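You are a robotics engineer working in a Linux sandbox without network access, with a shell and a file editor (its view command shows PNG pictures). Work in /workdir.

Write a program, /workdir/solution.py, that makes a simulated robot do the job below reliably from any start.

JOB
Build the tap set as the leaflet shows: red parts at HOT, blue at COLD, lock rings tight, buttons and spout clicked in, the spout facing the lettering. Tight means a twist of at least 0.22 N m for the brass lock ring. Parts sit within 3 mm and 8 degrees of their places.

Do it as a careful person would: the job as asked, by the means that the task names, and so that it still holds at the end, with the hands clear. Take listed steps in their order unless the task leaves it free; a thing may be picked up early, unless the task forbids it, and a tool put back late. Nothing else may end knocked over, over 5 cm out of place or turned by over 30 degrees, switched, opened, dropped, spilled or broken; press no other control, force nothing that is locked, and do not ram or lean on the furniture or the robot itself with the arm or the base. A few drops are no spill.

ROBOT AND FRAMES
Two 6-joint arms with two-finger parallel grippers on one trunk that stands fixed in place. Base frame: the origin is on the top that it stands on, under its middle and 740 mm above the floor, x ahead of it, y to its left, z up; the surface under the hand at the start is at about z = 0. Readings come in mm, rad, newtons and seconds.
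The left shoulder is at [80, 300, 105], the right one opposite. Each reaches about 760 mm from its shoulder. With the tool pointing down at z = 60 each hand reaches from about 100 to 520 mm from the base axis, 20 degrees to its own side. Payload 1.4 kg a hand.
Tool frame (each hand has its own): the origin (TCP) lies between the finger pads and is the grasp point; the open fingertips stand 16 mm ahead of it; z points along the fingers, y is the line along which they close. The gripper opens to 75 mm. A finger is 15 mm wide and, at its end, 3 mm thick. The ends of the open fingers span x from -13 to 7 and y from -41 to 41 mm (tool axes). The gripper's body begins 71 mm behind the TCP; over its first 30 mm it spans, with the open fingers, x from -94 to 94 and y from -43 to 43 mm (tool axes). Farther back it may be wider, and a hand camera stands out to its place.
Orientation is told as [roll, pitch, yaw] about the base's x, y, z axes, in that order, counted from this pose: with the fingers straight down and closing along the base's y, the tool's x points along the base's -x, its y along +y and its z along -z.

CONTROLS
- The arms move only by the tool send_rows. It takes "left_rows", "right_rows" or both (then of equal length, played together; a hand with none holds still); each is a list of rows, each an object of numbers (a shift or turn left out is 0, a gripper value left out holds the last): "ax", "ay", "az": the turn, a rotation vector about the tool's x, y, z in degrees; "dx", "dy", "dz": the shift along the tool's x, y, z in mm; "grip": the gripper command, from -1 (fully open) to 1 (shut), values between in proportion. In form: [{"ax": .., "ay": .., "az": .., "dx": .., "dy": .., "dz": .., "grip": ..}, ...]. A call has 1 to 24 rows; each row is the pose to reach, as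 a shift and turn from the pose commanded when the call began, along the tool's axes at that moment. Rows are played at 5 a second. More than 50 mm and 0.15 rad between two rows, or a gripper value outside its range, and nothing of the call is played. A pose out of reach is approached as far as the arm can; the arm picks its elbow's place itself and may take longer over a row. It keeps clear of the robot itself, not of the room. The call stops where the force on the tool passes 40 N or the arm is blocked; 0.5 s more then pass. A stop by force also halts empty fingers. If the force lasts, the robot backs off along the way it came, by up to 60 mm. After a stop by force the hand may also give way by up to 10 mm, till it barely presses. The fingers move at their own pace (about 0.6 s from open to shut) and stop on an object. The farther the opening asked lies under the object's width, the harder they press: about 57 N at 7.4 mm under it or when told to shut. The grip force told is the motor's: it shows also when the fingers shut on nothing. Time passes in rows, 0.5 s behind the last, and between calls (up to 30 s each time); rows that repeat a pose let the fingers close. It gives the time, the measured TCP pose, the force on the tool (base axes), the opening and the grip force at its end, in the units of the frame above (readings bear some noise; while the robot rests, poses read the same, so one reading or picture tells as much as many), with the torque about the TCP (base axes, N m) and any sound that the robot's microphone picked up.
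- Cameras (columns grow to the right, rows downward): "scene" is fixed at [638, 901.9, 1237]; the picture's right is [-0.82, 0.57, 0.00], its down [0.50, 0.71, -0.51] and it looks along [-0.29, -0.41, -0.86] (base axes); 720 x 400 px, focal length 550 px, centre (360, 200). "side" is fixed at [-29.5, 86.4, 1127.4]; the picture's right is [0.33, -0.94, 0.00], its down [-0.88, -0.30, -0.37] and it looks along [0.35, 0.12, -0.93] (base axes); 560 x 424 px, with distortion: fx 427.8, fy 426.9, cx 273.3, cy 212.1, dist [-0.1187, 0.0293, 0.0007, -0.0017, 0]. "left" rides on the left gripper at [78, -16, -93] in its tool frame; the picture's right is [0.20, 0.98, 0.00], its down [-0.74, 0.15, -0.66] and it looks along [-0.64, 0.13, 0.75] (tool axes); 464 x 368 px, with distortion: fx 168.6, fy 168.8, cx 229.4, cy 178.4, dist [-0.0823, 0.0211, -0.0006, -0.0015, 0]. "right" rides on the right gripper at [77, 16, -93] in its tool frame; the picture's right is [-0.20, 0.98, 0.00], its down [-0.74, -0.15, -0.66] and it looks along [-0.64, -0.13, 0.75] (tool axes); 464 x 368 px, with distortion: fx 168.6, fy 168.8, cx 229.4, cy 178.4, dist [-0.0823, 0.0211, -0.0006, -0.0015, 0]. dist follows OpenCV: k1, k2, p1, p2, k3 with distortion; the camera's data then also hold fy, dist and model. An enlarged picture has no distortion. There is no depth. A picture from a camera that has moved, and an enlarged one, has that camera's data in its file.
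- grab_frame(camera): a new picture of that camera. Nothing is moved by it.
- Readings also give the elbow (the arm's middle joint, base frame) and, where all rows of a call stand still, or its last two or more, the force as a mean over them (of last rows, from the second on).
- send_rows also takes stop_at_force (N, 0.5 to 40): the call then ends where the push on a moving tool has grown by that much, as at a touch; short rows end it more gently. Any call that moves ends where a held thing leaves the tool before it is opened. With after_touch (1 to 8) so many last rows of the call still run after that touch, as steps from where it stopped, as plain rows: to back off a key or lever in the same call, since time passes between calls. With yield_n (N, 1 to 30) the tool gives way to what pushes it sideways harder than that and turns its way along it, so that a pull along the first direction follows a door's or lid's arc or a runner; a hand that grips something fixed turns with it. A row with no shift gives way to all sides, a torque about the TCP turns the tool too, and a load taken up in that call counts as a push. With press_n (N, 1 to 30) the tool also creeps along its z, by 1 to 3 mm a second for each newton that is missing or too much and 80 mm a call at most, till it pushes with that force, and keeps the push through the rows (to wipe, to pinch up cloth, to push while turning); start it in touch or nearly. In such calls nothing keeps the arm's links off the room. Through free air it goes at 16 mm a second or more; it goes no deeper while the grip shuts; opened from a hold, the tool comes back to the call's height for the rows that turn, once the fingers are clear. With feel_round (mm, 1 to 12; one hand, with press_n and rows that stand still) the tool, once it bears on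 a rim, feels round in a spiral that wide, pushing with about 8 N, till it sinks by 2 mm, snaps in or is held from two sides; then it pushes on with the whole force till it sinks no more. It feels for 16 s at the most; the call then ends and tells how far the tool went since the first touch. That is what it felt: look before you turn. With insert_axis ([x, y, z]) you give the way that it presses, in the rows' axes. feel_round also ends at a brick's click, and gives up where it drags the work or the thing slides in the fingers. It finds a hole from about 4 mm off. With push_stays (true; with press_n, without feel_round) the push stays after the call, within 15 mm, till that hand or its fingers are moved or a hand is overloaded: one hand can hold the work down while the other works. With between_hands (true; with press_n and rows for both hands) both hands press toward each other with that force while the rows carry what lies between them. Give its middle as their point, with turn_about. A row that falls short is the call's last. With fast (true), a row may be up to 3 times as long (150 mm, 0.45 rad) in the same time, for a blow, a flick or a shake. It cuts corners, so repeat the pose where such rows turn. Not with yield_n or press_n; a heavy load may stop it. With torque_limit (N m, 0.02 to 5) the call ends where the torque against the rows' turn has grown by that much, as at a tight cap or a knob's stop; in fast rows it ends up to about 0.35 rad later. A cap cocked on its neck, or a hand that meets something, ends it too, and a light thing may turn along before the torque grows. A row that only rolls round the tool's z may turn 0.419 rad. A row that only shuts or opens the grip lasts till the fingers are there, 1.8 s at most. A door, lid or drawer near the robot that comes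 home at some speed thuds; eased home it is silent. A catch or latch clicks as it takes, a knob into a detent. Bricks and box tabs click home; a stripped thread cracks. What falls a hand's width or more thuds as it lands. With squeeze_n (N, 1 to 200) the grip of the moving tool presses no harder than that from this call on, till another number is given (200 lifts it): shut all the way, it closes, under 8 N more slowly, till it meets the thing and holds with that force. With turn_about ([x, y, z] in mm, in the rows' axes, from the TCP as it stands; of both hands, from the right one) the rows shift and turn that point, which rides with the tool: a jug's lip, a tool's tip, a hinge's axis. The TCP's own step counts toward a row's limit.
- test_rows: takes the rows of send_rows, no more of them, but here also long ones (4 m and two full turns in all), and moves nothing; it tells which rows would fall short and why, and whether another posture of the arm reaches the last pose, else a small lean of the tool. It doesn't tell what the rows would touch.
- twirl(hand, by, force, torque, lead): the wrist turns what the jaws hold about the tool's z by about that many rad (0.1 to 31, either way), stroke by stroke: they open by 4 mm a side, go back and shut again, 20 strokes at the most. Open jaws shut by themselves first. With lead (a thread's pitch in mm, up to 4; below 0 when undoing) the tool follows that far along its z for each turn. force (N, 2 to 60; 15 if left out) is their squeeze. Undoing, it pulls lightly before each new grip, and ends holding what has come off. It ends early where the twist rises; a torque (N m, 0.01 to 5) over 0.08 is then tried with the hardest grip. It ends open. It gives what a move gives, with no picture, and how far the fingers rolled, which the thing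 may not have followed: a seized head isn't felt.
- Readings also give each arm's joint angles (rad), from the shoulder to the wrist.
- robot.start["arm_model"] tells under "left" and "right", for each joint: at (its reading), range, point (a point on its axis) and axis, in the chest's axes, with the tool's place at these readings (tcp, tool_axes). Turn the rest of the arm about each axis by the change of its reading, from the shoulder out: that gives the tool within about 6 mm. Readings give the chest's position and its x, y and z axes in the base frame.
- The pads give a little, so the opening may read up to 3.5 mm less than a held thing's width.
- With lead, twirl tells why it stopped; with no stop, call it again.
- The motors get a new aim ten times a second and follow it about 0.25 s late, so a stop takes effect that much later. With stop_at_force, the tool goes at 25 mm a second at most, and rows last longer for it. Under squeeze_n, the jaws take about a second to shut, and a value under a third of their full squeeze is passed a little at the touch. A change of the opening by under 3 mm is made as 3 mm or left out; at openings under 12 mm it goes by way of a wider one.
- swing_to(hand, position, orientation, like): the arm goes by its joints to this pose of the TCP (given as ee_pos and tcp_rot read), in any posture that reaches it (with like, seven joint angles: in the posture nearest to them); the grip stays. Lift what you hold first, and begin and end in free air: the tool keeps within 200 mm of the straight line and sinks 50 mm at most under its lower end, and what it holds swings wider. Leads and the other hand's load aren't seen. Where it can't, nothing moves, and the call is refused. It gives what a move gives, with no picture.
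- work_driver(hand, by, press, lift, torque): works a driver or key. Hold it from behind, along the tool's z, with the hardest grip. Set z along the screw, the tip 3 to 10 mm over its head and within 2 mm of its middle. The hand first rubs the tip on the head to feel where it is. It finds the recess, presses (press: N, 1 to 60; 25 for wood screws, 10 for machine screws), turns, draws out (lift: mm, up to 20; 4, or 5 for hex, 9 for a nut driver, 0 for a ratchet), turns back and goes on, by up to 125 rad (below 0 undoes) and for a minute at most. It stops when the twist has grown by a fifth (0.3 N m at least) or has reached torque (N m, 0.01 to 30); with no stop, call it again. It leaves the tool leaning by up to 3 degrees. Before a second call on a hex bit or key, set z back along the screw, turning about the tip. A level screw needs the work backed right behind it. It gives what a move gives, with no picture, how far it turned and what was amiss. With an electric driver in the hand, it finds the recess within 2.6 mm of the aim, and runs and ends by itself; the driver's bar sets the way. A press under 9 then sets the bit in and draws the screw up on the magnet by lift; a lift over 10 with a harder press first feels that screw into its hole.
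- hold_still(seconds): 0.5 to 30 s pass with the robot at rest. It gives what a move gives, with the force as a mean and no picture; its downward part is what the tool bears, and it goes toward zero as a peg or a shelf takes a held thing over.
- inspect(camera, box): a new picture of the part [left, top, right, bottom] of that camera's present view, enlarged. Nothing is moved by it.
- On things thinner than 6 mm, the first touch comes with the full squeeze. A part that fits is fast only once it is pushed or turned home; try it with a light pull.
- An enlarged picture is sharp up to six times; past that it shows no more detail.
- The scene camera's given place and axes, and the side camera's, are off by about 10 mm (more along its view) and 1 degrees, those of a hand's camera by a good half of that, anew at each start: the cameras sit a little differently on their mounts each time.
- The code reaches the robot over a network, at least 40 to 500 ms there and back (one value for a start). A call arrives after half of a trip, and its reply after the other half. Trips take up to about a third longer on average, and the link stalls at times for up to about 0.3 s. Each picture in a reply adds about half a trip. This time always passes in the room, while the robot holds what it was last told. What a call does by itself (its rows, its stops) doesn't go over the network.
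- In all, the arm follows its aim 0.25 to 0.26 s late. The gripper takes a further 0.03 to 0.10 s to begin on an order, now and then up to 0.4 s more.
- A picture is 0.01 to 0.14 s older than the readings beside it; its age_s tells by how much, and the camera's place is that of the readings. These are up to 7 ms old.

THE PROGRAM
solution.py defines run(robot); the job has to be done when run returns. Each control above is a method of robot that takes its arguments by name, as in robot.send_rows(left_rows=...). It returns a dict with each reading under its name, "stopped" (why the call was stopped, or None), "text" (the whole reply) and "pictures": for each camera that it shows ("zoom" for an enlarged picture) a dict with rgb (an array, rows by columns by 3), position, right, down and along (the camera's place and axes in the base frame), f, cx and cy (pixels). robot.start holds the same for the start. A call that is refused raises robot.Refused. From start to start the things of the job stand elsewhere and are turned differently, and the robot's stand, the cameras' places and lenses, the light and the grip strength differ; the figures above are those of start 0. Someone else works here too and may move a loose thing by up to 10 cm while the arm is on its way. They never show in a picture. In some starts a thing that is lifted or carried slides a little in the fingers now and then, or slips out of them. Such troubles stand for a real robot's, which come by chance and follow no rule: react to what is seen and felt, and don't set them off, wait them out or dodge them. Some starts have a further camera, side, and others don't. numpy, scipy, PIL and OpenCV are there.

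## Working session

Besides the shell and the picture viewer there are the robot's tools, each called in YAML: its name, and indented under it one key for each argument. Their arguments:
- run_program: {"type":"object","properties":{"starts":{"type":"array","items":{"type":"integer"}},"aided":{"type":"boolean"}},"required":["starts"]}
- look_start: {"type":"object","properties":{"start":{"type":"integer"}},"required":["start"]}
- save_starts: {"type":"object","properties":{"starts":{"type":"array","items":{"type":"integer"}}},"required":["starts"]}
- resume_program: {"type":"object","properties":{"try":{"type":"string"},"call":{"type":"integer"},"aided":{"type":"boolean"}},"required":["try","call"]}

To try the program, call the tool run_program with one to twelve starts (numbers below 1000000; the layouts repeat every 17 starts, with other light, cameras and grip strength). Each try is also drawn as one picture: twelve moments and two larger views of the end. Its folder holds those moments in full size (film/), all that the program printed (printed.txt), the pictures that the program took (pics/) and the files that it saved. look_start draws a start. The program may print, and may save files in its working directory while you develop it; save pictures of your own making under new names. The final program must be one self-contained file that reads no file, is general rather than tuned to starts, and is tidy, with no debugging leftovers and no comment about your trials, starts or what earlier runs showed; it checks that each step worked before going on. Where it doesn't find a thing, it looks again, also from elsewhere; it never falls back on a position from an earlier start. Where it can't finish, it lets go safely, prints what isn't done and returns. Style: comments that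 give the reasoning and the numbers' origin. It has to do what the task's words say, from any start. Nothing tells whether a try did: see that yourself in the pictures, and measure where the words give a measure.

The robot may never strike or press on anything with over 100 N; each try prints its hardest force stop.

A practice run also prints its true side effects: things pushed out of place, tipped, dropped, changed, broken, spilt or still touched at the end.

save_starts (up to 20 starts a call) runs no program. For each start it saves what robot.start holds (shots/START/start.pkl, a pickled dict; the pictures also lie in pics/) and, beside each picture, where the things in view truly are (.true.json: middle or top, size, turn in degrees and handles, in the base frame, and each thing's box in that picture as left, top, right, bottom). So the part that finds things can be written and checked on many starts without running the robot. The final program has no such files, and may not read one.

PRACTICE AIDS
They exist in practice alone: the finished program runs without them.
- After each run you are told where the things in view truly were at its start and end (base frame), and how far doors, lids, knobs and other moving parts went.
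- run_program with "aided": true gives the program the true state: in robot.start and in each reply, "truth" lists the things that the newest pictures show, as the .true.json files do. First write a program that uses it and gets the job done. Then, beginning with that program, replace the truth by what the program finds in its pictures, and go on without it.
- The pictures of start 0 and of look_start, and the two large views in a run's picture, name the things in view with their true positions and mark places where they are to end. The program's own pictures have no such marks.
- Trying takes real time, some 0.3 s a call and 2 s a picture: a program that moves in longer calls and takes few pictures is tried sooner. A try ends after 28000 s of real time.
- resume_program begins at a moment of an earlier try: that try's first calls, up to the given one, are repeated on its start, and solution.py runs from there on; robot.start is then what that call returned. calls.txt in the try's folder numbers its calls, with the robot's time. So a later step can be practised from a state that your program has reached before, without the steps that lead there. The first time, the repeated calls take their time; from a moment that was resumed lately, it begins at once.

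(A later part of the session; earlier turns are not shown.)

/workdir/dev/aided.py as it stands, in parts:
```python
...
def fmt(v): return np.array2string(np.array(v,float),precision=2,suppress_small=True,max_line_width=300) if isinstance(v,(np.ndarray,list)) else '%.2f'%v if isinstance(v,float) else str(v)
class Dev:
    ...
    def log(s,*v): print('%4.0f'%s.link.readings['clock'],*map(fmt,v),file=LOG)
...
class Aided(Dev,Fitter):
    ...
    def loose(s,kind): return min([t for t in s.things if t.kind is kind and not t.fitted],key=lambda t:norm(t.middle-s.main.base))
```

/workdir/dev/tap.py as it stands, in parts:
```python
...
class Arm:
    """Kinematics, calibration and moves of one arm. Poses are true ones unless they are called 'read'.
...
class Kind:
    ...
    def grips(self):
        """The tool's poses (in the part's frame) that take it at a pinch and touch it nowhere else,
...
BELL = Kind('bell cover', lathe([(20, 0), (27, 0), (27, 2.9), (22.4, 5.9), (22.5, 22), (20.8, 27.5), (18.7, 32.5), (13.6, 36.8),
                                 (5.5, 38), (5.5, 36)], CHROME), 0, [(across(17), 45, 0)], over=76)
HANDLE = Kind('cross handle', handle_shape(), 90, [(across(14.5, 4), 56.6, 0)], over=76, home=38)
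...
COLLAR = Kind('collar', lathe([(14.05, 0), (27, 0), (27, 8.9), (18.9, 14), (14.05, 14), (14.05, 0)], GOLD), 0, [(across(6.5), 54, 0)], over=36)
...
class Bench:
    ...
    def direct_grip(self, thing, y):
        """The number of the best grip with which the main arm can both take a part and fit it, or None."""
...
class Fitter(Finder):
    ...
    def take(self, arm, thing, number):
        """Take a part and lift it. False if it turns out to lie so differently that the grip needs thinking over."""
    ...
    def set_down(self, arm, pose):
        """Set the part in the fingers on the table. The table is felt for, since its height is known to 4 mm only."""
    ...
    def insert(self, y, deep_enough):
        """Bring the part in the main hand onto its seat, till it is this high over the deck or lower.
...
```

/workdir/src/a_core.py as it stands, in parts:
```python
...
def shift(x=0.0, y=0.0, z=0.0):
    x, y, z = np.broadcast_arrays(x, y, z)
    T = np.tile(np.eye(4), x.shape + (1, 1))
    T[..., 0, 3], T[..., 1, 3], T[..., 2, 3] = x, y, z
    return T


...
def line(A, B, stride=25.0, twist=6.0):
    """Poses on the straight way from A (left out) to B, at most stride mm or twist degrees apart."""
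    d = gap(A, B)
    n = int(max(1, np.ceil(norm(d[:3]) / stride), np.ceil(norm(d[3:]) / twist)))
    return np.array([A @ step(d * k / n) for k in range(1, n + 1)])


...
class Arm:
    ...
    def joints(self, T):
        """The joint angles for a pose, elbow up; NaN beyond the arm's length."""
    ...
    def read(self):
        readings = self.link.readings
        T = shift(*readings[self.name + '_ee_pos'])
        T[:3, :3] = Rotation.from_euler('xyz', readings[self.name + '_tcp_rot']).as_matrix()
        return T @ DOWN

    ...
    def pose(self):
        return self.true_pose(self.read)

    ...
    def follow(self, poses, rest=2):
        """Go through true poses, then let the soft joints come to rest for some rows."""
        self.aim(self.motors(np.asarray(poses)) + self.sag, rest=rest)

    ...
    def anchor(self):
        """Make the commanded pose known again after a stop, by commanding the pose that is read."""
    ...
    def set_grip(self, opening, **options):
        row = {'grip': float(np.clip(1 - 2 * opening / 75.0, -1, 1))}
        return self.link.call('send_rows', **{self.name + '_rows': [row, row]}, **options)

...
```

```bash
cd /workdir && cat src/i_work.py; cat solution.py dev/aided.py dev/exp.py
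```

```text
# ----------------------------------------------------------------------------------------------
# The work
# ----------------------------------------------------------------------------------------------

GOOD_FIT = 0.42      # the share of a shape's edges that a right fit finds is 0.5 to 0.8, a wrong one under 0.35
FULL_GRIP = 200


def zoom_on(arm, shape, pose, margin):
    corners = shape.middle + grid((1, 1), (1, 1), (1, 1)) * ((shape.high - shape.low) / 2 + margin)
    return arm.zoom(box_round(arm.lens(), carry(pose, corners), 2))


class Fitter(Finder):

    # -- taking and setting down

    def pinpoint(self, arm, thing, span=14, tilt=1.0):
        """A thing's pose as this arm's camera sees it from close by. Moves are aimed at this pose, so the
        calibration's remaining errors drop out."""
        view = zoom_on(arm, thing.shape, thing.pose, span)
        about = shift(*thing.middle)
        yaws = {0: [0], 90: np.arange(-40, 45, 10)}.get(thing.kind.period, [-8, -4, 0, 4, 8])
        guesses = about @ turn('z', yaws) @ inv(about) @ thing.pose
        fit = best_fit(thing.shape, guesses, grid((span, 1), (span, 1), (0, 1)), view, [3, 3, 3, tilt, tilt, 5], others=self.around(thing))
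        self.note('seen', thing, view, fit)
        if fit.quality < GOOD_FIT:
            raise Trouble('the %s is not where it was' % thing.kind.name)
        return fit.pose

    def around(self, thing):
        return [(shape, pose) for shape, pose in self.standing(thing) if norm(carry(pose, shape.middle) - thing.middle) < shape.radius + 120]

    def look_in_hand(self, arm):
        """Measure how the part sits in the fingers: it may have slid along the pads or turned between them."""
        thing = arm.load
        if arm.opening < thing.kind.grips[1].min() - 4:
            raise Trouble('the %s is not in the fingers' % thing.kind.name)
        view = zoom_on(arm, thing.shape, arm.pose @ arm.held, 8)
        pinch = shift(z=TIP / 2)
        to_part = lever(inv(pinch) @ arm.held)
        slack = inv(to_part @ np.diag([3, 0.7, 3, 1.5, 5, 3]) ** 2 @ to_part.T)
        for pitches, span in (([0], 3), (np.arange(-30, 31, 5), 12)):
            guesses = view.hand @ pinch @ turn('y', pitches) @ inv(pinch) @ arm.held
            fit = best_fit(thing.shape, guesses, grid((span, 1), (0, 1), (span, 1)) @ view.hand[:3, :3].T, view, slack)
            if fit.quality > GOOD_FIT + 0.08:
                break
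        self.note('held', thing, view, fit)
        if fit.quality < GOOD_FIT:
            raise Trouble('the %s is not seen in the fingers' % thing.kind.name)
        arm.held = inv(view.hand) @ fit.pose

    def close_on(self, arm, thing, seen, number):
        """From close by, go to a grip on a thing at the pose where it was seen, and shut the fingers."""
        grip, width = (values[number] for values in thing.kind.grips[:2])
        goal = seen @ grip
        arm.settle(goal @ shift(z=-HOVER + 10), 1.5, 2)
        arm.reach(goal)
        if norm(gap(goal, arm.pose)[:3]) > 4:
            raise Trouble('the fingers met something on their way to the %s' % thing.kind.name)
        arm.held = inv(arm.pose) @ seen
        arm.held[1, 3] = inv(grip)[1, 3]      # the fingers draw it to their middle
        arm.set_grip(0, squeeze_n=FULL_GRIP)
        if not width - 4 < arm.opening < width + 2.5:      # the pads give by up to 3.5 mm
            raise Trouble('the fingers shut to %.0f mm on the %s' % (arm.opening, thing.kind.name))
        arm.load = thing

    def go_over(self, arm, thing, number):
        """Bring the open fingers to a grip's doorstep, and look."""
        grip, width = (values[number] for values in thing.kind.grips[:2])
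        arm.set_grip(opening_for(width))
        self.travel(arm, thing.pose @ grip @ shift(z=-HOVER))
        self.doubted = thing
        return self.pinpoint(arm, thing, tilt=1.0 if thing.kind is not SPOUT else 3.0)

    def take(self, arm, thing, number):
        """Take a part and lift it. False if it turns out to lie so differently that the grip needs thinking over."""
        seen = self.go_over(arm, thing, number)
        change = gap(thing.pose, seen)
        self.update(thing, seen)
        if norm(change[:3]) > 9 or norm(change[3:]) > 7:
            return False
        self.close_on(arm, thing, seen, number)
        arm.glide(line(arm.pose, raised(arm, arm.pose), 7.0))
        self.look_in_hand(arm)
        return True

    def let_go(self, arm, back=25.0):
        """Open the fingers with no strain left in the arm, and draw them back."""
        thing = arm.load
        arm.glide([arm.pose])
        thing.pose, arm.load = arm.pose @ arm.held, None
        arm.set_grip(opening_for(arm.opening))
        arm.glide(line(arm.pose, arm.pose @ shift(z=-back), 9.0))

    def set_down(self, arm, pose):
        """Set the part in the fingers on the table. The table is felt for, since its height is known to 4 mm only."""
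        thing = arm.load
        self.travel(arm, shift(z=LIFT) @ pose @ inv(arm.held))
        self.look_in_hand(arm)
        arm.reach(shift(z=8) @ pose @ inv(arm.held), 2.0)
        self.lower(arm, pose, -8.0, 3.0)
        self.let_go(arm, HOVER)
        thing.pose = thing.kind.grounded(thing.pose)

    def lower(self, arm, frame, bottom, stride=6.0):
        """Lower the part in the fingers over the frame, a stride at a time, which presses with some 4 N at
        most. Returns its height over the frame when it has reached the bottom or stopped sinking."""
        height = self.height_in(arm, frame)
        while height > bottom + 0.7:
            before = height
            arm.glide(shift(z=np.linspace(height, max(height - stride, bottom), 3)[1:]) @ frame @ inv(arm.held), push=[0, 1.5])
            height = self.height_in(arm, frame)
            if before - height < 0.8:
                break
        return height

    @staticmethod
    def height_in(arm, frame):
        return (arm.pose @ arm.held)[2, 3] - frame[2, 3]

    def fetch(self, kind, y):
        """Get a part of this kind into the main hand with a grip that can fit it. A part that lies too far,
        on its side or hemmed in is first moved, by either hand, to where it lies better."""
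        for _ in range(8):
            thing = self.loose(kind)
            number = self.direct_grip(thing, y)
            if number is not None:
                if self.take(self.main, thing, number):
                    return
            else:
                arm, number, pose = self.better_place(thing)
                if self.take(arm, thing, number):
                    self.set_down(arm, pose)
        raise Trouble('no grip on the %s lets it be fitted' % kind.name)

    # -- fitting

    def look_at_seat(self, y):
        """A seat's frame as the main arm's camera sees it, from the deck and what is fitted there."""
        arm, seat = self.main, self.deck @ shift(y=y)
        shape = sum((thing.shape.moved(inv(seat) @ thing.pose) for thing in self.things if thing.fitted and abs(gap(seat, thing.pose)[1]) < 50),
                    DECK.moved(shift(y=-y)))
        view = arm.zoom(box_round(arm.lens(), carry(seat, [*grid((58, 58), (45, 45), (0, 1)), (0, 0, 68)]), 2))
        others = [(arm.load.shape, arm.pose @ arm.held)] if arm.load else []
        others += [(thing.shape, thing.pose) for thing in self.things if thing.fitted and abs(gap(seat, thing.pose)[1]) > 50]
        fit = Fit(shape, seat, [view], [2, 2, 1.5, 0.4, 0.4, 0.4], (2.5, 1.5, 0.8, 0.4, 0.2), others)
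        self.note('seat', Thing(Kind('seat', shape, 0), seat), view, fit)
        if fit.quality < GOOD_FIT:
            raise Trouble('the seat is not seen clearly')
        return fit.pose

    def insert(self, y, deep_enough):
        """Bring the part in the main hand onto its seat, till it is this high over the deck or lower.
        Returns the frame of the seat, turned as the part is."""
        arm, kind = self.main, self.main.load.kind
        for attempt in range(4):
            costs = self.seat_costs(kind, y, inv(arm.held)[None], opening_for(arm.opening), self.heights(arm))[0]
            if not np.isfinite(costs.min()):
                raise Trouble('the %s sits too badly in the fingers to be fitted' % kind.name)
            turned = kind.turns[costs.argmin()]
            over = self.deck @ shift(y=y, z=kind.over) @ turned @ inv(arm.held)
            if norm(gap(arm.pose, over)[:3]) > 15:
                self.travel(arm, over)
            arm.settle(over, 1.5, 2)
            self.look_in_hand(arm)
            frame = self.look_at_seat(y) @ turned
            arm.reach(shift(z=kind.over - 4) @ frame @ inv(arm.held), 0.6)
            for radius in (1.5, 2.5, 3.5, None):
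                height = self.lower(arm, frame, kind.home - 2)
                self.log('low', gap(frame, arm.pose @ arm.held))
                if height < deep_enough:
                    return frame
                if radius:
                    self.wiggle(frame, height, radius)
            arm.glide(line(arm.pose, shift(z=kind.over - height) @ arm.pose, 7.0))
        raise Trouble('the %s does not go onto its seat' % kind.name)

    def wiggle(self, frame, height, radius):
        """Rub the part round on what it has caught on, with a light push, so that a chamfer leads it in."""
        arm, k = self.main, np.arange(1, 21)
        swell = np.minimum(np.minimum(k, 20 - k) / 4, 1)
        rounds = shift(radius * swell * np.cos(k * np.pi / 4), radius * swell * np.sin(k * np.pi / 4), height - 1)
        twists = turn('z', (arm.load.kind is HANDLE) * 2.5 * radius * swell * np.sin(k * np.pi / 3))
        arm.glide(frame @ rounds @ twists @ inv(arm.held), push=3.0)

    def press(self, frame, forces):
        """Push the part in the fingers straight down its seat, harder and harder, till it clicks."""
        arm = self.main
        tool = arm.pose
        for force in forces:
            if 'snap' in self.link.sounds:
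                break
            arm.glide([tool] * 2, push=[force - 2, force], point=frame[:3, 3])
            self.log('press', force, self.link.readings[arm.name + '_ft_force'], gap(frame, arm.pose @ arm.held))
        if 'snap' not in self.link.sounds:
            raise Trouble('the %s does not click in' % arm.load.kind.name)

    def confirm(self, thing, y, home):
        """Check that a part that has been let go sits at its place, within 2 mm and 5 degrees."""
        seen = self.pinpoint(self.main, thing, 4)
        thing.pose = seen
        frames = shift(z=home) @ self.look_at_seat(y) @ (thing.kind.turns if thing.kind is not SPOUT else np.eye(4)[None])
        errors = gap(frames, seen)
        best = norm(errors[:, 3:], axis=1).argmin()
        self.log('confirm', errors[best])
        if norm(errors[best, :2]) > 2.8 or abs(errors[best, 2]) > 2.5 or norm(errors[best, 3:5 + bool(thing.kind.period)]) > 6:
            raise Trouble('the %s does not sit at its place' % thing.kind.name)
        thing.pose, thing.fitted = self.deck @ shift(y=y, z=home) @ thing.kind.turns[best], True

    def fit_plain(self, kind, y):
        self.fetch(kind, y)
        thing = self.main.load
        self.insert(y, kind.home + 3)
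        self.let_go(self.main)
        self.confirm(thing, y, kind.home)

    def fit_button(self, kind, y):
        self.fetch(kind, y)
        thing, self.link.sounds = self.main.load, ''
        self.press(self.insert(y, kind.home + 4.5), (6, 10, 14, 19, 25))
        self.let_go(self.main)
        self.confirm(thing, y, kind.home)

    def fit_ring(self, kind, y):
        self.fetch(kind, y)
        thing = self.main.load
        frame = self.insert(y, kind.home + 3)
        self.let_go(self.main, 4.0)
        self.tighten(thing, frame)
        self.main.reach(self.main.pose @ shift(z=-25), 2.0)
        self.confirm(thing, y, RING_TIGHT)

    def tighten(self, ring, seat):
        """Screw a ring down in strokes about its own axis, then draw it tight by the wrist's torque."""
        arm = self.main
        facings = heading(seat[:3, 3] - arm.base) + np.arange(64, -65, -8)      # clockwise from above
        tools = tool_at(np.tile(carry(seat, [0, 0, RING.home + 2 + TIP]), (len(facings), 1)), facings)
        free = np.isfinite(self.pose_costs(arm, tools, 50, self.heights(arm, ring)))
        stroke = max(np.split(np.arange(len(tools)), np.flatnonzero(np.diff(free)) + 1), key=lambda run: free[run].sum())
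        if free[stroke].sum() < 4:
            raise Trouble('there is no room to turn the lock ring')
        tools, turned = tools[stroke], 0.0
        arm.set_grip(50)
        for _ in range(int(6 * 360 / (8 * len(tools) - 8))):      # the thread has a little over three turns
            sunk = shift(z=-min(turned / 360 * 1.5, RING.home - RING_TIGHT))      # its pitch is 1.5 mm
            about = shift(*seat[:3, 3])
            back = wrap(heading(-tools[0, :3, 0]) - heading(-arm.pose[:3, 0]))
            arm.follow(about @ turn('z', np.linspace(-back, 0, int(abs(back) / 8) + 2)[1:]) @ inv(about) @ sunk @ tools[0], 0)
            arm.reach(sunk @ tools[0], 1.5)
            arm.set_grip(0, squeeze_n=22)      # with this squeeze the pads slip before the thread is strained
            try:
                arm.glide(sunk @ tools[1:], push=2.0, torque_limit=0.2)
                turned += 8 * len(tools) - 8
                self.log('stroke', turned, self.link.readings[arm.name + '_torque'], arm.opening)
            except Stopped:
                self.log('stroke stopped', turned, self.link.readings[arm.name + '_torque'])
                arm.set_grip(50)
                arm.reach(sunk @ tools[len(tools) // 3], 1.0)
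                if self.draw_tight(sunk @ tools[len(tools) // 3]):
                    ring.pose = seat @ shift(z=RING_TIGHT)
                    return
            arm.set_grip(50)
        raise Trouble('the lock ring does not get tight')

    def draw_tight(self, tool):
        """With the full grip, turn on by small steps till the twist is twice what is asked for, which leaves
        room for the wrist's friction of up to 0.1 N m in the reading."""
        arm, tight = self.main, False
        arm.set_grip(0, squeeze_n=FULL_GRIP)
        for degrees in np.arange(2, 31, 2):
            arm.glide([tool @ turn('z', degrees)])
            twist = self.link.readings[arm.name + '_torque'][2]
            self.log('tight', degrees, twist)
            tight = twist > 2 * TIGHT
            if tight:
                break
        arm.glide([arm.pose])
        arm.set_grip(50)
        return tight

    def fit_spout(self, kind, y):
        """The spout is first stood in its seat, facing any way. It is then taken from above, turned to the
        lettering and pushed home right over its spigot."""
        arm = self.main
        self.fetch(kind, y)
        spout, self.link.sounds = arm.load, ''
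        self.insert(y, SEAT_HEIGHT - 7)
        self.let_go(arm, HOVER)
        grips, widths, _ = kind.grips
        for _ in range(4):
            seat = self.deck @ shift(z=spout.pose[2, 3] - DECK_HEIGHT)
            yaw = heading((inv(seat) @ spout.pose)[:3, 0])
            costs = self.grip_costs(arm, spout) + 0.8 * norm(grips[:, :2, 3], axis=1)
            order = np.argsort(costs)[:min(np.isfinite(costs).sum(), 60)]
            if not len(order):
                raise Trouble('the spout cannot be taken on its seat')
            yaws = np.linspace(yaw, 0, int(abs(yaw) / 6) + 2)
            tools = (seat @ turn('z', yaws) @ grips[order, None]).reshape(-1, 4, 4)
            ways = self.pose_costs(arm, tools, opening_for(widths[0]), self.heights(arm, spout), (0, HOVER)).reshape(len(order), -1)
            steps = np.cumprod(np.isfinite(ways), axis=1).sum(axis=1)
            best = np.argmin(costs[order] + 100 * (len(yaws) - steps))
            seen = self.go_over(arm, spout, order[best])
            spout.pose = seen
            self.close_on(arm, spout, seen, order[best])
            self.look_in_hand(arm)
            frame = self.look_at_seat(y)
            height = self.height_in(arm, frame)
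            arm.glide(frame @ shift(z=height) @ turn('z', yaws[:steps[best]]) @ inv(arm.held))
            if steps[best] == len(yaws):
                arm.reach(frame @ shift(z=height) @ inv(arm.held))
                self.press(frame, (8, 13, 18, 23, 28, 33))
                self.let_go(arm, HOVER)
                return self.confirm(spout, y, kind.home)
            self.let_go(arm, HOVER)
        raise Trouble('the spout cannot be turned to the lettering')


TIGHT, RING_TIGHT = 0.22, 4.5      # N m, as the job asks; mm of a tight ring over the deck
import sys; sys.path.insert(0,'/workdir/dev')
from aided import *
def run(robot):
    J=Aided(robot)
    for f,k,y in [(J.fit_plain,RED_VALVE,100),(J.fit_plain,BLUE_VALVE,-100),(J.fit_ring,RING,100),(J.fit_plain,BELL,100),(J.fit_plain,HANDLE,100),(J.fit_button,RED_BUTTON,100),(J.fit_plain,COLLAR,0)]:
        J.log('=====',k.name,time.process_time()); f(k,y)
import sys,pickle,time,traceback; sys.path.insert(0,'/workdir/dev')
import exp,draw
from tap import *
KIND={'red valve':RED_VALVE,'blue valve':BLUE_VALVE,'silver bell cover':BELL,'gold cross handle':HANDLE,'gold spout collar':COLLAR,'brass lock ring':RING,'red button':RED_BUTTON,'blue button':BLUE_BUTTON,'silver spout':SPOUT,'valve block':BLOCK,'tap set leaflet':LEAFLET}
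LOG=open('log.txt','w',buffering=1)
def fmt(v): return np.array2string(np.array(v,float),precision=2,suppress_small=True,max_line_width=300) if isinstance(v,(np.ndarray,list)) else '%.2f'%v if isinstance(v,float) else str(v)
class Dev:
    n=0
    def log(s,*v): print('%4.0f'%s.link.readings['clock'],*map(fmt,v),file=LOG)
    def note(s,tag,thing,view,fit):
        Dev.n+=1; ref=view.hand@view.arm.held if tag=='held' else thing.pose
        s.log('#%d'%Dev.n,tag,thing.kind.name,fit.quality,gap(ref,fit.pose),*([(inv(view.hand)@fit.pose)[:3,3]] if tag=='held' else []))
        cv2.imwrite(f'{Dev.n:03d}_{tag}.jpg',draw.overlay(view,[(thing.shape,fit.pose)],k=1)[::-1,::-1])
        pickle.dump((tag,thing.kind.name,fit.pose,fit.quality,view.rgb,view.focal,view.centre,view.pose,view.hand,view.opening),open(f'{Dev.n:03d}.pkl','wb'))
_call=Link.call
def call(self,control,**kw):
    r=_call(self,control,**kw)
    if control not in ('inspect','grab_frame'):
        odd={k:v for k,v in r.items() if not k.startswith(('left','right','chest','clock','text','pictures','truth','stopped in')) and v is not None}
        if odd: print('%4.0f'%r.get('clock',0),'>>',control,str(odd)[:400],file=LOG)
    return r
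Link.call=call
class Aided(Dev,Fitter):
    def __init__(s,robot):
        super().__init__(robot); s.link,s.arms,C,s.main=exp.setup(robot); s.deck=C.deck
        for t in robot.start['truth']:
            k=KIND[t['name']]; s.things.append(Thing(k,shift(*t['centre'][:2])@turn('z',t['yaw'])))
            if k is SPOUT: s.things[-1].shape=exp.rough(t)[0]
    def loose(s,kind): return min([t for t in s.things if t.kind is kind and not t.fitted],key=lambda t:norm(t.middle-s.main.base))
"""helpers for experiments"""
import sys,pickle; sys.path.insert(0,'/workdir/dev')
from tap import *
np.set_printoptions(suppress=True,linewidth=200,precision=2)
def deck_guesses(view):
    t=tints(view); P,w=blobs(view,(t[...,0]>0.6)&(t[...,1]>0.0),DECK_HEIGHT+7)
    P=P[(w>16)&(w<42)&(norm(P-view.eye,axis=1)<600)]
    for a,b in itertools.combinations(P,2):
        if 160<norm(a-b)<240:
            for c in P:
                if norm(c-(a+b)/2)<12:
                    for h in (0,180): yield shift(*((a+b+c)/3-[0,0,7]))@turn('z',heading(b-a)+90+h)
def deck_views(a,deck):
    P=carry(deck,cloud(DECK,10.)); y=(P-deck[:3,3])@deck[:3,1]; out=[]
    for k in (y<10,y>-10):
        try: out.append(a.zoom(box_round(a.lens(),P[k])))
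        except Trouble: pass
    return out
def setup(robot,both=False):
    L=Link(robot); arms=[Arm(L,h) for h in ('left','right')]; C=Calibration(arms)
    for a in arms:
        T=a.pose; a.follow(line(T,shift(z=45)@T@turn('y',-10)),0)
        a.follow(a.joint_way(a.pose,a.around(0,230,230,30)),3); C.see_fingers(a)
    for a in arms:
        if C.deck is not None: break
        for f in (0,-25):
            a.follow(a.joint_way(a.pose,a.around(f,230,230,30)),3)
            v=a.look(); fs=[Fit(DECK,g,[v],[10,10,10,3,3,3],(5,4,3,2,1,.5,.3)) for g in deck_guesses(v)]
            if fs and max(f.quality for f in fs)>.62: C.add(v,max(fs,key=lambda f:f.quality)); break
        a.follow(a.joint_way(a.pose,a.around(0,230,230,30)),3)
    a=min(arms,key=lambda a:norm(a.base-C.deck[:3,3]))
    for x,y,z,lean,spin,side in ((-70,0,170,25,0,0),(-40,-80,125,15,35,0),(-50,80,125,15,-35,10),(-90,0,115,0,0,-12),(-20,0,150,30,-30,-15),(-20,60,140,25,40,15),(-60,-60,110,8,-20,15),(-10,0,110,15,0,0)):
        p=carry(C.deck,[x,y,z]); T=tool_at(p,heading(p-a.base)+spin,lean)@turn('x',side)
        if a.room(T)<3: continue
        a.follow(a.joint_way(a.pose,T),3); V=deck_views(a,C.deck)
        f=Fit(DECK,C.deck,V,[5,5,5,2,2,2],(4,2,1,.5,.3,.2)); C.add(V[0],f)
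    
    return L,arms,C,a
from parts0 import rough
def fixed(arms,me):
    out=[(lathe([(0,0),(65,0),(65,500),(0,500)],DARK),shift(10,0,0))]
    for a in arms:
        out.append((lathe([(0,0),(60,0),(60,150),(0,150)],DARK),shift(*a.base[:2],0)))
        if a is not me: out+=[(lathe([(0,0),(75,0),(75,400),(0,400)],DARK),shift(*(a.base[:2]+k*(a.pose[:2,3]-a.base[:2])),0)) for k in (.4,.8,1.1)]
    return out
def goto(a,T,H,rest=3,extra=None):
    pts=hand_cloud(round(a.opening))
    if extra is not None: pts=np.vstack([pts,extra])
    a.follow(plan_route(a,T,H,pts),rest)
```

```bash
cd /workdir && for d in runs/021_start*; do echo == $d; tail -n 22 $d/log.txt | cut -c1-260; tail -n 5 $d/calls.txt | cut -c1-200; done; cat tru.py dev/draw.py dev/mont.py; cat dev/parts0.py
```

```text
== runs/021_start0
 139 #15 held lock ring 0.70 [-0.16  0.   -0.12 -0.1   0.18  0.48] [ 1.04  0.81 15.22]
 139 #16 seat seat 0.68 [ 0.05 -0.48  0.88 -0.24  0.25 -0.03]
 158 low [-0.55  0.09  8.15  0.03  0.16 -0.  ]
 176 stroke 128.00 [-0.05  0.06  0.04] 34.60
 190 stroke 256.00 [-0.26  0.14  0.08] 34.60
 203 stroke 384.00 [ 0.01 -0.02  0.07] 35.00
 218 stroke 512.00 [ 0.07 -0.01  0.07] 35.30
 232 stroke 640.00 [-0.07  0.1   0.06] 35.30
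 246 stroke 768.00 [-0.1   0.05  0.08] 34.60
 261 stroke 896.00 [-0.11  0.11  0.05] 34.60
 275 stroke 1024.00 [-0.01  0.16  0.03] 35.00
 288 >> send_rows {'stopped': 'stopped in row 15 (left hand): the torque grew by the amount asked; the commanded pose is now the measured one'}
 288 stroke stopped 1024.00 [-0.1   0.06 -0.09]
 295 tight 2 0.15
 296 tight 4 0.33
 298 tight 6 0.34
 299 tight 8 0.42
 300 tight 10 0.51
 304 #17 seen lock ring 0.74 [-0.36  0.07 -0.87 -0.03  0.72  0.47]
 304 #18 seat seat 0.47 [-0.6  -0.56  0.24  0.68 -1.12 -0.09]
 304 confirm [-0.85  0.52 -0.26 -0.49 -0.87  0.54]
 304 ===== bell cover 8.77
176 303.6 s send_rows
177 303.8 s inspect
178 304.0 s inspect
179 305.6 s send_rows
180 310.9 s send_rows
== runs/021_start12
 398 #28 seen cross handle 0.59 [ 1.67  1.27  3.05  0.01  0.28 -0.03]
 409 #29 held cross handle 0.51 [ 0.16  0.05 -0.3  -0.24 -0.67 -0.03] [ 2.59  0.16 17.8 ]
 419 #30 held cross handle 0.59 [-0.16 -0.24 -0.11 -0.13  0.21  0.25] [ 2.37  0.   17.93]
 419 #31 seat seat 0.62 [ 0.66 -0.45  0.7   0.13  0.24 -0.1 ]
 428 low [-0.3   1.15 38.82 -0.08  0.01 -0.1 ]
 432 #32 seen cross handle 0.57 [ 0.6   0.21  0.2  -0.47  0.41 -0.11]
 432 #33 seat seat 0.55 [0.1  0.48 0.52 0.15 0.27 0.02]
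 432 confirm [-0.68  0.78  1.41 -0.75  0.32 -0.36]
 432 ===== red button 12.74
 438 #34 seen red button 0.72 [ 0.1   1.95  1.03  0.13 -0.37 -2.51]
 449 #35 held red button 0.69 [-0.14 -0.37  0.5  -0.13 -0.87 -0.42] [ 0.46 -0.01 16.6 ]
 455 #36 held red button 0.74 [ 0.02 -0.01 -0.01 -0.01 -0.1   0.01] [ 0.47  0.01 16.61]
 455 #37 seat seat 0.56 [ 0.54 -0.45  0.29  0.31  0.16  0.07]
 463 low [ 0.36 -0.17 61.34 -0.17  0.36  0.16]
 464 press 6 [-1.5  0.1  3.8] [ 0.45 -0.09 61.03 -0.06  0.33  0.16]
 465 >> send_rows {'heard': 'snap'}
 465 press 10 [-1.7 -1.5  6.1] [ 0.52  0.05 59.63  0.23  0.31  0.21]
 469 #38 seen red button 0.76 [ 0.12  0.32 -0.34  0.64 -0.5  -2.74]
 469 #39 seat seat 0.53 [-0.25 -0.05  0.24  0.14  0.21  0.12]
 469 confirm [-0.2   0.25  0.25  0.59 -0.14 -2.58]
 469 ===== collar 13.81
 474 #40 seen collar 0.78 [ 2.15 -0.91  1.58 -0.32 -0.05 -0.29]
301 473.9 s send_rows
302 474.0 s inspect
303 476.3 s send_rows
304 478.5 s send_rows
305 480.3 s send_rows
== runs/021_start4
 290 stroke 1024.00 [ 0.22 -0.11  0.05] 34.50
 304 >> send_rows {'stopped': 'stopped in row 13 (right hand): the torque grew by the amount asked; the commanded pose is now the measured one'}
 304 stroke stopped 1024.00 [-0.1   0.   -0.07]
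 314 tight 2 0.17
 315 tight 4 0.27
 316 tight 6 0.36
 317 tight 8 0.38
 318 tight 10 0.45
 322 #17 seen lock ring 0.75 [ 0.05 -0.28 -0.32 -0.05  0.41  0.34]
 322 #18 seat seat 0.55 [-0.14  0.51  1.16  0.04  0.68  0.04]
 322 confirm [-0.43 -0.36 -0.72 -0.02  0.72  0.34]
 322 ===== bell cover 8.60
 331 #19 seen bell cover 0.57 [ 0.69  3.01  0.49 -1.26 -1.27 -1.15]
 346 #20 held bell cover 0.58 [ 0.07  0.31 -0.14  1.95  1.33  0.49] [ 2.12 -0.28 20.27]
 356 #21 held bell cover 0.56 [ 0.11 -0.2   0.62  0.36  0.46  0.6 ] [ 2.27 -0.19 19.63]
 356 #22 seat seat 0.72 [ 0.88  0.02  1.02  0.13  0.22 -0.11]
 375 low [-0.51  0.15  0.08  0.22  0.32 -0.17]
 379 #23 seen bell cover 0.57 [ 0.26 -0.2  -0.55 -1.28 -1.62 -0.44]
 379 #24 seat seat 0.49 [ 0.27  0.47  0.63  0.3   0.16 -0.02]
 379 confirm [ 0.07  0.55  0.08 -1.12 -1.56 -0.69]
 379 ===== cross handle 9.69
 388 #25 seen cross handle 0.58 [ 2.72 -2.99  4.39 -0.27 -1.33 -1.1 ]
225 388.3 s send_rows
226 388.4 s inspect
227 391.1 s send_rows
228 393.4 s send_rows
229 395.2 s send_rows
import json,glob,pickle
def truth(s):
    out=[]
    for c in ['scene','side','left','right']:
        try: t=json.load(open(f'/workdir/shots/{s}/pics/000_{c}.true.json'))['things']
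        except FileNotFoundError: continue
        for x in t:
            if not any(y['name']==x['name'] and y['centre']==x['centre'] for y in out): out.append(x)
    return sorted(out,key=lambda x:x['name'])
import sys; sys.path.insert(0,'/workdir/dev')
from tap import *
from mont import mont
np.set_printoptions(suppress=True,linewidth=200,precision=2)
def overlay(view,items,k=2,gamma=0.8,crop=None,own=True):
    """items: (shape,pose) list"""
    im=((view.rgb[...,::-1]/255.)**gamma*255).astype(np.uint8); im=cv2.resize(im,None,fx=k,fy=k,interpolation=cv2.INTER_CUBIC)
    allp=[]
    for shape,pose in items:
        n,a=shape.edges(carry(inv(pose),view.eye),max(3.0/view.scale(carry(pose,shape.middle)),0.2))
        P=carry(pose,shape.marks(n,a)[0]); P=P[in_sight(view,P,[o for o in items if o[0] is not shape or o[1] is not pose]+(view.own() if own else []))]
        U=(view.project(P)+0.5)*k-0.5; allp.append(U)
        for u in U: cv2.circle(im,(int(u[0]*16),int(u[1]*16)),10,(0,255,0),-1,cv2.LINE_AA,4)
    if crop and sum(map(len,allp)):
        U=np.vstack(allp); c=(U.min(0)+U.max(0))/2; h=(U.max(0)-U.min(0)).max()*0.5*crop
        im=cv2.getRectSubPix(im,(int(2*h),int(2*h)),tuple(map(float,c)))
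    return im
def show(ims,cols=3,w=620,out='a'): mont(ims,f'/workdir/view/{out}.png',cols,w)
import sys,cv2,numpy as np,os
def mont(files,out,cols=3,w=464,flip=False,label=True):
    ims=[]
    for f in files:
        im=cv2.imread(f) if isinstance(f,str) else f
        if flip: im=im[::-1,::-1].copy()
        im=cv2.resize(im,(w,int(im.shape[0]*w/im.shape[1])),interpolation=cv2.INTER_AREA if im.shape[1]>w else cv2.INTER_CUBIC)
        if label and isinstance(f,str): cv2.putText(im,os.path.basename(f)[:-4],(3,12),0,0.42,(0,255,255),1)
        ims.append(im)
    H=max(i.shape[0] for i in ims)
    ims=[np.pad(i,((0,H-i.shape[0]),(0,0),(0,0))) for i in ims]
    while len(ims)%cols: ims.append(ims[0]*0)
    cv2.imwrite(out,np.vstack([np.hstack(ims[i:i+cols]) for i in range(0,len(ims),cols)]))
if __name__=='__main__':
    a=sys.argv[1:]; flip=a[0]=='-f'
    if flip: a=a[1:]
    mont(a[2:],'/workdir/view/a.png',int(a[0]),int(a[1]),flip)
from tap import *
def valve(p,col=RED):
    rb,zb,zf0,rf,zf1,rc,zc0,zc1,rc1,rs,zs,q,zq,rp,zt,ct,cb,zq1,q1=p
    return (lathe([(0,0),(rb-cb,0),(rb,cb),(rb,zb),(rb,zf0),(rf,zf0),(rf,zf1),(rc,zf1),(rc,zc0),(rc1,zc1),(rs,zc1),(rs,zs),(0,zs)],[col,col,col,BRASS,BRASS,BRASS,BRASS,col,col,col,BRASS,BRASS],32)
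      +prism([(-q,q,-q,q,zs),(-q,q,-q,q,zq),(-q1,q1,-q1,q1,zq1)],BRASS)+lathe([(rp,zq1),(rp,zt-ct),(rp-ct,zt),(0,zt)],BRASS,16))
def ring(p):
    r0,r,h,c,rh,t=p
    return lathe([(14,0),(r0,0),(r,h-c),(r-c,h),(rh,h),(rh,h-t),(14,h-t)],BRASS)
def bell(p):
    r0,z0,r1,z1,r2,z2,r3,z3,r4,z4,r5,z5,rh,zh=p
    return lathe([(20,0),(r0,0),(r0,z0),(r1,z1),(r2,z2),(r3,z3),(r4,z4),(r5,z5),(rh,zh),(rh,zh-2)],CHROME)
def handle(p):
    r0,z0,r1,z1,r2,z2,r3,z3,r4,z4,r5,h,q,za,ra0,ra1,l1,ra2,l2=p
    s=lathe([(5,0),(r0,0),(r0,z0),(r1,z1),(r2,z2),(r3,z3),(r4,z4),(r5,h),(6,h)],GOLD,32)+Shape((np.array([[(-k,-k,z),(k,-k,z),(k,k,z),(-k,k,z)] for k,z in ((6,h),(q,h),(q,0))],float),GOLD))
    arm=lathe([(ra0,13),(ra1,l1),(ra2,l2),(0,l2+.5)],CHROME,16).moved(shift(z=za)@turn('y',90))
    for a in range(4): s=s+arm.moved(turn('z',90*a))
    return s
def button(p,col=RED):
    r,h,c,cz=p
    return lathe([(0,0),(r,0),(r,h-cz),(r-c,h),(0,h)],col,32)
def collar(p):
    r,z0,r1,h,rh,zh=p
    return lathe([(rh,0),(r,0),(r,z0),(r1,h),(rh,zh),(rh,0)],GOLD)
def spout(p):
    rs,c,zs,rf,zf0,rf1,zf1,rt,za,R,end,rn,n0,n1=p
    s=lathe([(0,0),(rs-c,0),(rs,c),(rs,zs),(rf,zs),(rf,zf0),(rf1,zf1),(rt,zf1),(rt,za)],[BRASS]*3+[CHROME]*5,24)
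    frames=shift(x=-R,z=za)@turn('y',-np.linspace(0,end,15))@shift(x=R)
    a=np.arange(24)*2*np.pi/24; s=s+Shape((carry(frames,np.c_[rt*np.cos(a),rt*np.sin(a),0*a]),CHROME))
    return s+lathe([(rt,0),(rt,n0),(rn,n0),(rn,n1),(0,n1)],[CHROME,GOLD,GOLD,GOLD],24).moved(frames[-1])
P0=dict(valve=[9,7.6,22,12.5,25,7,31.9,34,5,5,44,3.5,64,2.6,76,.8,.8,66.3,2.6],ring=[17.6,18,16,1,7.55,3],bell=[27,2,22.4,4.5,22.2,22,21,27.5,18,32.5,12.5,36.8,5.5,38],
 handle=[10,4,14,6,16.3,11,16.2,15.5,14.6,20.7,9,22,3.8,12.8,4,6,24,4,28],button=[8.5,12.5,1,1],collar=[27,7,19,13.6,14.1,13.6],spout=[8.8,1.2,21,15.5,23,10.5,27,10.5,81,40,150,10.8,0,12])
FREE=dict(valve=[0,1,3,4,5,6,7,9,11,12,13],ring=[0,1,3,4],bell=[0,1,2,3,4,6,8,10,12],handle=[0,2,4,6,8,9,10,12,13,14,15,17,18],button=[0,2,3],collar=[0,1,2,3,4,5],spout=[0,2,3,7,8,9,10,11,13])
BUILD=dict(valve=valve,ring=ring,bell=bell,handle=handle,button=button,collar=collar,spout=spout)
def kind(name): return [k for k in ('block','leaflet','collar','valve','ring','bell','handle','button','spout') if k in name][0]
BLOCK=block(-35,35,-100,100,0,26,WOOD)
LEAF=prism([(-210,210,-96.5,96,0),(-210,210,90,96.5,265)],CREAM)
def rough(t):
    k=kind(t['name']); T=shift(*t['centre'][:2],0)@turn('z',t['yaw'])
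    if k=='block': return BLOCK,T
    if k=='leaflet': return LEAF,T
    if k=='spout': return lathe([(0,0),(80,0),(80,t['foot_top_z'][1]),(0,t['foot_top_z'][1])],CHROME),T
    return BUILD[k](P0[k]),T
```

```bash
cd /workdir && ls runs/021_start12 runs/021_start12/film runs/021_start12/pics | head -150 | tr '\n' ' '; cat runs/021_start12/printed.txt | tail -20; cat runs/021_start0/printed.txt | tail -30
```

```text
runs/021_start12: 001.pkl 001_seen.jpg 002.pkl 002_held.jpg 003.pkl 003_held.jpg 004.pkl 004_seat.jpg 005.pkl 005_seen.jpg 006.pkl 006_seat.jpg 007.pkl 007_seen.jpg 008.pkl 008_held.jpg 009.pkl 009_held.jpg 010.pkl 010_seat.jpg 011.pkl 011_seen.jpg 012.pkl 012_seat.jpg 013.pkl 013_seen.jpg 014.pkl 014_held.jpg 015.pkl 015_held.jpg 016.pkl 016_seen.jpg 017.pkl 017_held.jpg 018.pkl 018_held.jpg 019.pkl 019_seat.jpg 020.pkl 020_seen.jpg 021.pkl 021_seat.jpg 022.pkl 022_seen.jpg 023.pkl 023_held.jpg 024.pkl 024_held.jpg 025.pkl 025_seat.jpg 026.pkl 026_seen.jpg 027.pkl 027_seat.jpg 028.pkl 028_seen.jpg 029.pkl 029_held.jpg 030.pkl 030_held.jpg 031.pkl 031_seat.jpg 032.pkl 032_seen.jpg 033.pkl 033_seat.jpg 034.pkl 034_seen.jpg 035.pkl 035_held.jpg 036.pkl 036_held.jpg 037.pkl 037_seat.jpg 038.pkl 038_seen.jpg 039.pkl 039_seat.jpg 040.pkl 040_seen.jpg calls.txt film film.png log.txt pics printed.txt solution.py  runs/021_start12/film: 00_0s.png 01_25s.png 02_54s.png 03_80s.png 04_106s.png 05_135s.png 06_170s.png 07_211s.png 08_266s.png 09_330s.png 10_406s.png 11_480s.png  runs/021_start12/pics: 000_left.json 000_left.png 000_right.json 000_right.png 000_scene.json 000_scene.png 000_side.json 000_side.png 003_zoom.json 003_zoom.png 007_zoom.json 007_zoom.png 009_left.json 009_left.png 011_left.json 011_left.png 015_right.json 015_right.png 019_zoom.json 019_zoom.png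 020_zoom.json 020_zoom.png 022_zoom.json 022_zoom.png 023_zoom.json 023_zoom.png 026_zoom.json 026_zoom.png 027_zoom.json 027_zoom.png 029_zoom.json 029_zoom.png 030_zoom.json 030_zoom.png 033_zoom.json 033_zoom.png 034_zoom.json 034_zoom.png 036_zoom.json 036_zoom.png 037_zoom.json 037_zoom.png 040_zoom.json 040_zoom.png 041_zoom.json 041_zoom.png Traceback (most recent call last):
  File "<frozen runpy>", line 203, in _run_module_as_main
  File "<frozen runpy>", line 88, in _run_code
  File "solution.py", line 6, in run
    J.log('=====',k.name,time.process_time()); f(k,y)
                                               ~^^^^^
  File "/workdir/dev/tap.py", line 1339, in fit_plain
    self.fetch(kind, y)
    ~~~~~~~~~~^^^^^^^^^
  File "/workdir/dev/tap.py", line 1256, in fetch
    if self.take(self.main, thing, number):
       ~~~~~~~~~^^^^^^^^^^^^^^^^^^^^^^^^^^
  File "/workdir/dev/tap.py", line 1210, in take
    self.close_on(arm, thing, seen, number)
    ~~~~~~~~~~~~~^^^^^^^^^^^^^^^^^^^^^^^^^^
  File "/workdir/dev/tap.py", line 1187, in close_on
    raise Trouble('the fingers met something on their way to the %s' % thing.kind.name)
tap.Trouble: the fingers met something on their way to the collar
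  File "solution.py", line 6, in run
    J.log('=====',k.name,time.process_time()); f(k,y)
                                               ~^^^^^
  File "/workdir/dev/tap.py", line 1339, in fit_plain
    self.fetch(kind, y)
    ~~~~~~~~~~^^^^^^^^^
  File "/workdir/dev/tap.py", line 1256, in fetch
    if self.take(self.main, thing, number):
       ~~~~~~~~~^^^^^^^^^^^^^^^^^^^^^^^^^^
  File "/workdir/dev/tap.py", line 1205, in take
    seen = self.go_over(arm, thing, number)
  File "/workdir/dev/tap.py", line 1199, in go_over
    self.travel(arm, thing.pose @ grip @ shift(z=-HOVER))
    ~~~~~~~~~~~^^^^^^^^^^^^^^^^^^^^^^^^^^^^^^^^^^^^^^^^^^
  File "/workdir/dev/tap.py", line 1112, in travel
    self.route(arm, goal)
    ~~~~~~~~~~^^^^^^^^^^^
  File "/workdir/dev/tap.py", line 1118, in route
    arm.follow(plan_route(arm, goal, self.heights(arm), points), 3)
    ~~~~~~~~~~^^^^^^^^^^^^^^^^^^^^^^^^^^^^^^^^^^^^^^^^^^^^^^^^^^^^^
  File "/workdir/dev/tap.py", line 339, in follow
    self.aim(self.motors(np.asarray(poses)) + self.sag, rest=rest)
    ~~~~~~~~^^^^^^^^^^^^^^^^^^^^^^^^^^^^^^^^^^^^^^^^^^^^^^^^^^^^^^
  File "/workdir/dev/tap.py", line 335, in aim
    self.play(self.chain(limited)[0], **options)
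    ~~~~~~~~~^^^^^^^^^^^^^^^^^^^^^^^^^^^^^^^^^^^
  File "/workdir/dev/tap.py", line 331, in play
    raise Stopped('the %s arm stopped: %s' % (self.name, reply['stopped'] or 'out of reach'))
tap.Stopped: the left arm stopped: out of reach
```

```bash
cd /workdir && python3 dev/mont.py 3 620 runs/021_start12/040_seen.jpg runs/021_start4/025_seen.jpg $(ls runs/021_start12/film/* | tail -2) $(ls runs/021_start4/film/* | tail -1) $(ls runs/021_start0/film/* | tail -1)
```

```text
(no output)
```

View /workdir/view/a.png

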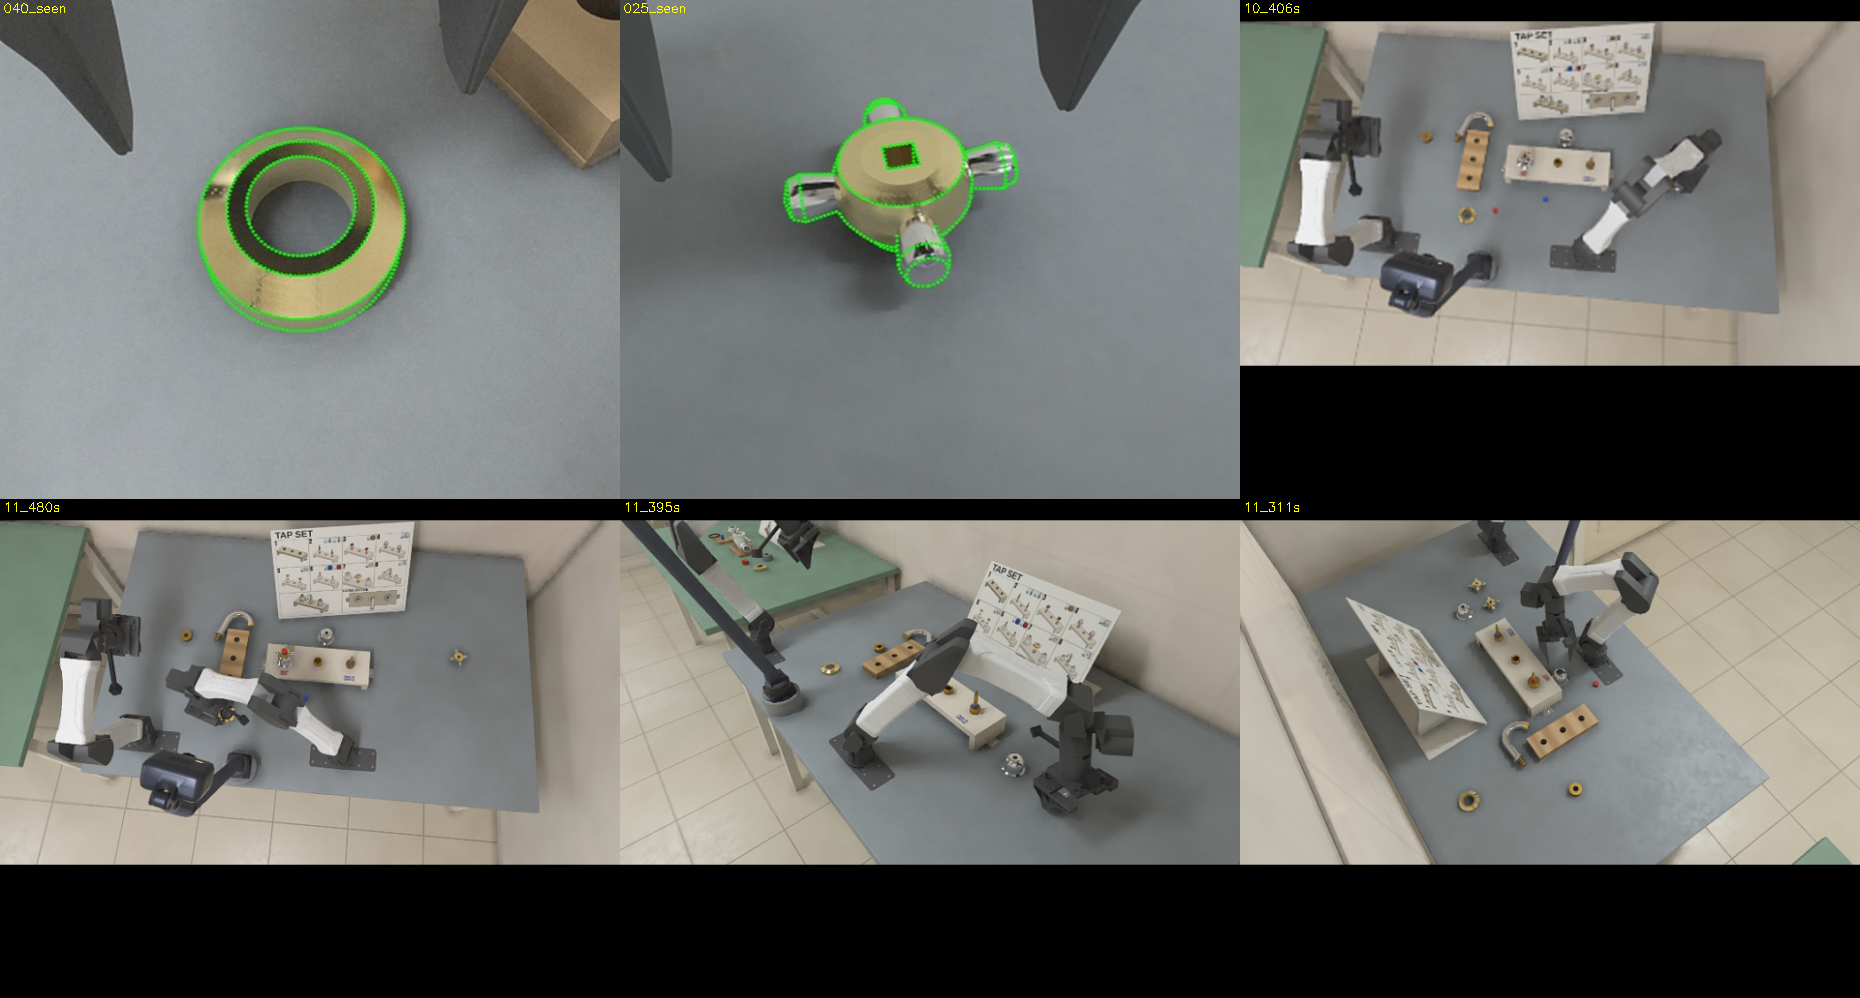

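```bash
cd /workdir && python3 - <<'E'
import re
s=open('dev/aided.py').read()
s=s.replace("if not k.startswith(('left','right','chest','clock','text','pictures','truth','stopped in')) and v is not None}","if (not k.startswith(('left','right','chest','clock','text','pictures','truth','stopped in')) or 'reach' in k) and v is not None}")
s=s.replace("class Aided(","""MOV=open('moves.txt','w',buffering=1)
_play=Arm.play
def play(self,goals,rest=0,**o):
    want=goals[-1]
    try: _play(self,goals,rest,**o)
    finally:
        R=self.link.readings
        print('%4.0f'%R['clock'],self.name[0],sys._getframe(2).f_code.co_name,sys._getframe(3).f_code.co_name,len(goals),'at',fmt(self.read[:3,3]),'q',fmt(self.joints(self.read).round()),'cmd-read',fmt(self.joints(want)-self.joints(self.read)),'sag',fmt(self.sag),'F',fmt(R[self.name+'_ft_force']),file=MOV)
Arm.play=play
class Aided(""")
open('dev/aided.py','w').write(s)
E
cat > solution.py <<'E'
import sys; sys.path.insert(0,'/workdir/dev')
from aided import *
def run(robot):
    J=Aided(robot)
    for k in (COLLAR,HANDLE,BELL):
      try:
        J.log('=====',k.name); t=J.loose(k); n=J.direct_grip(t,100*(k is not COLLAR))
        if n is None: J.log('no direct'); continue
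        J.log(t.pose@k.grips[0][n])
        J.take(J.main,t,n); J.set_down(J.main,t.pose)
      except Trouble as e:
        J.log('TROUBLE',e); a=J.main; a.anchor(); a.set_grip(75); a.load=None; a.follow(line(a.pose,a.pose@shift(z=-40)))
E
```

```text
(no output)
```

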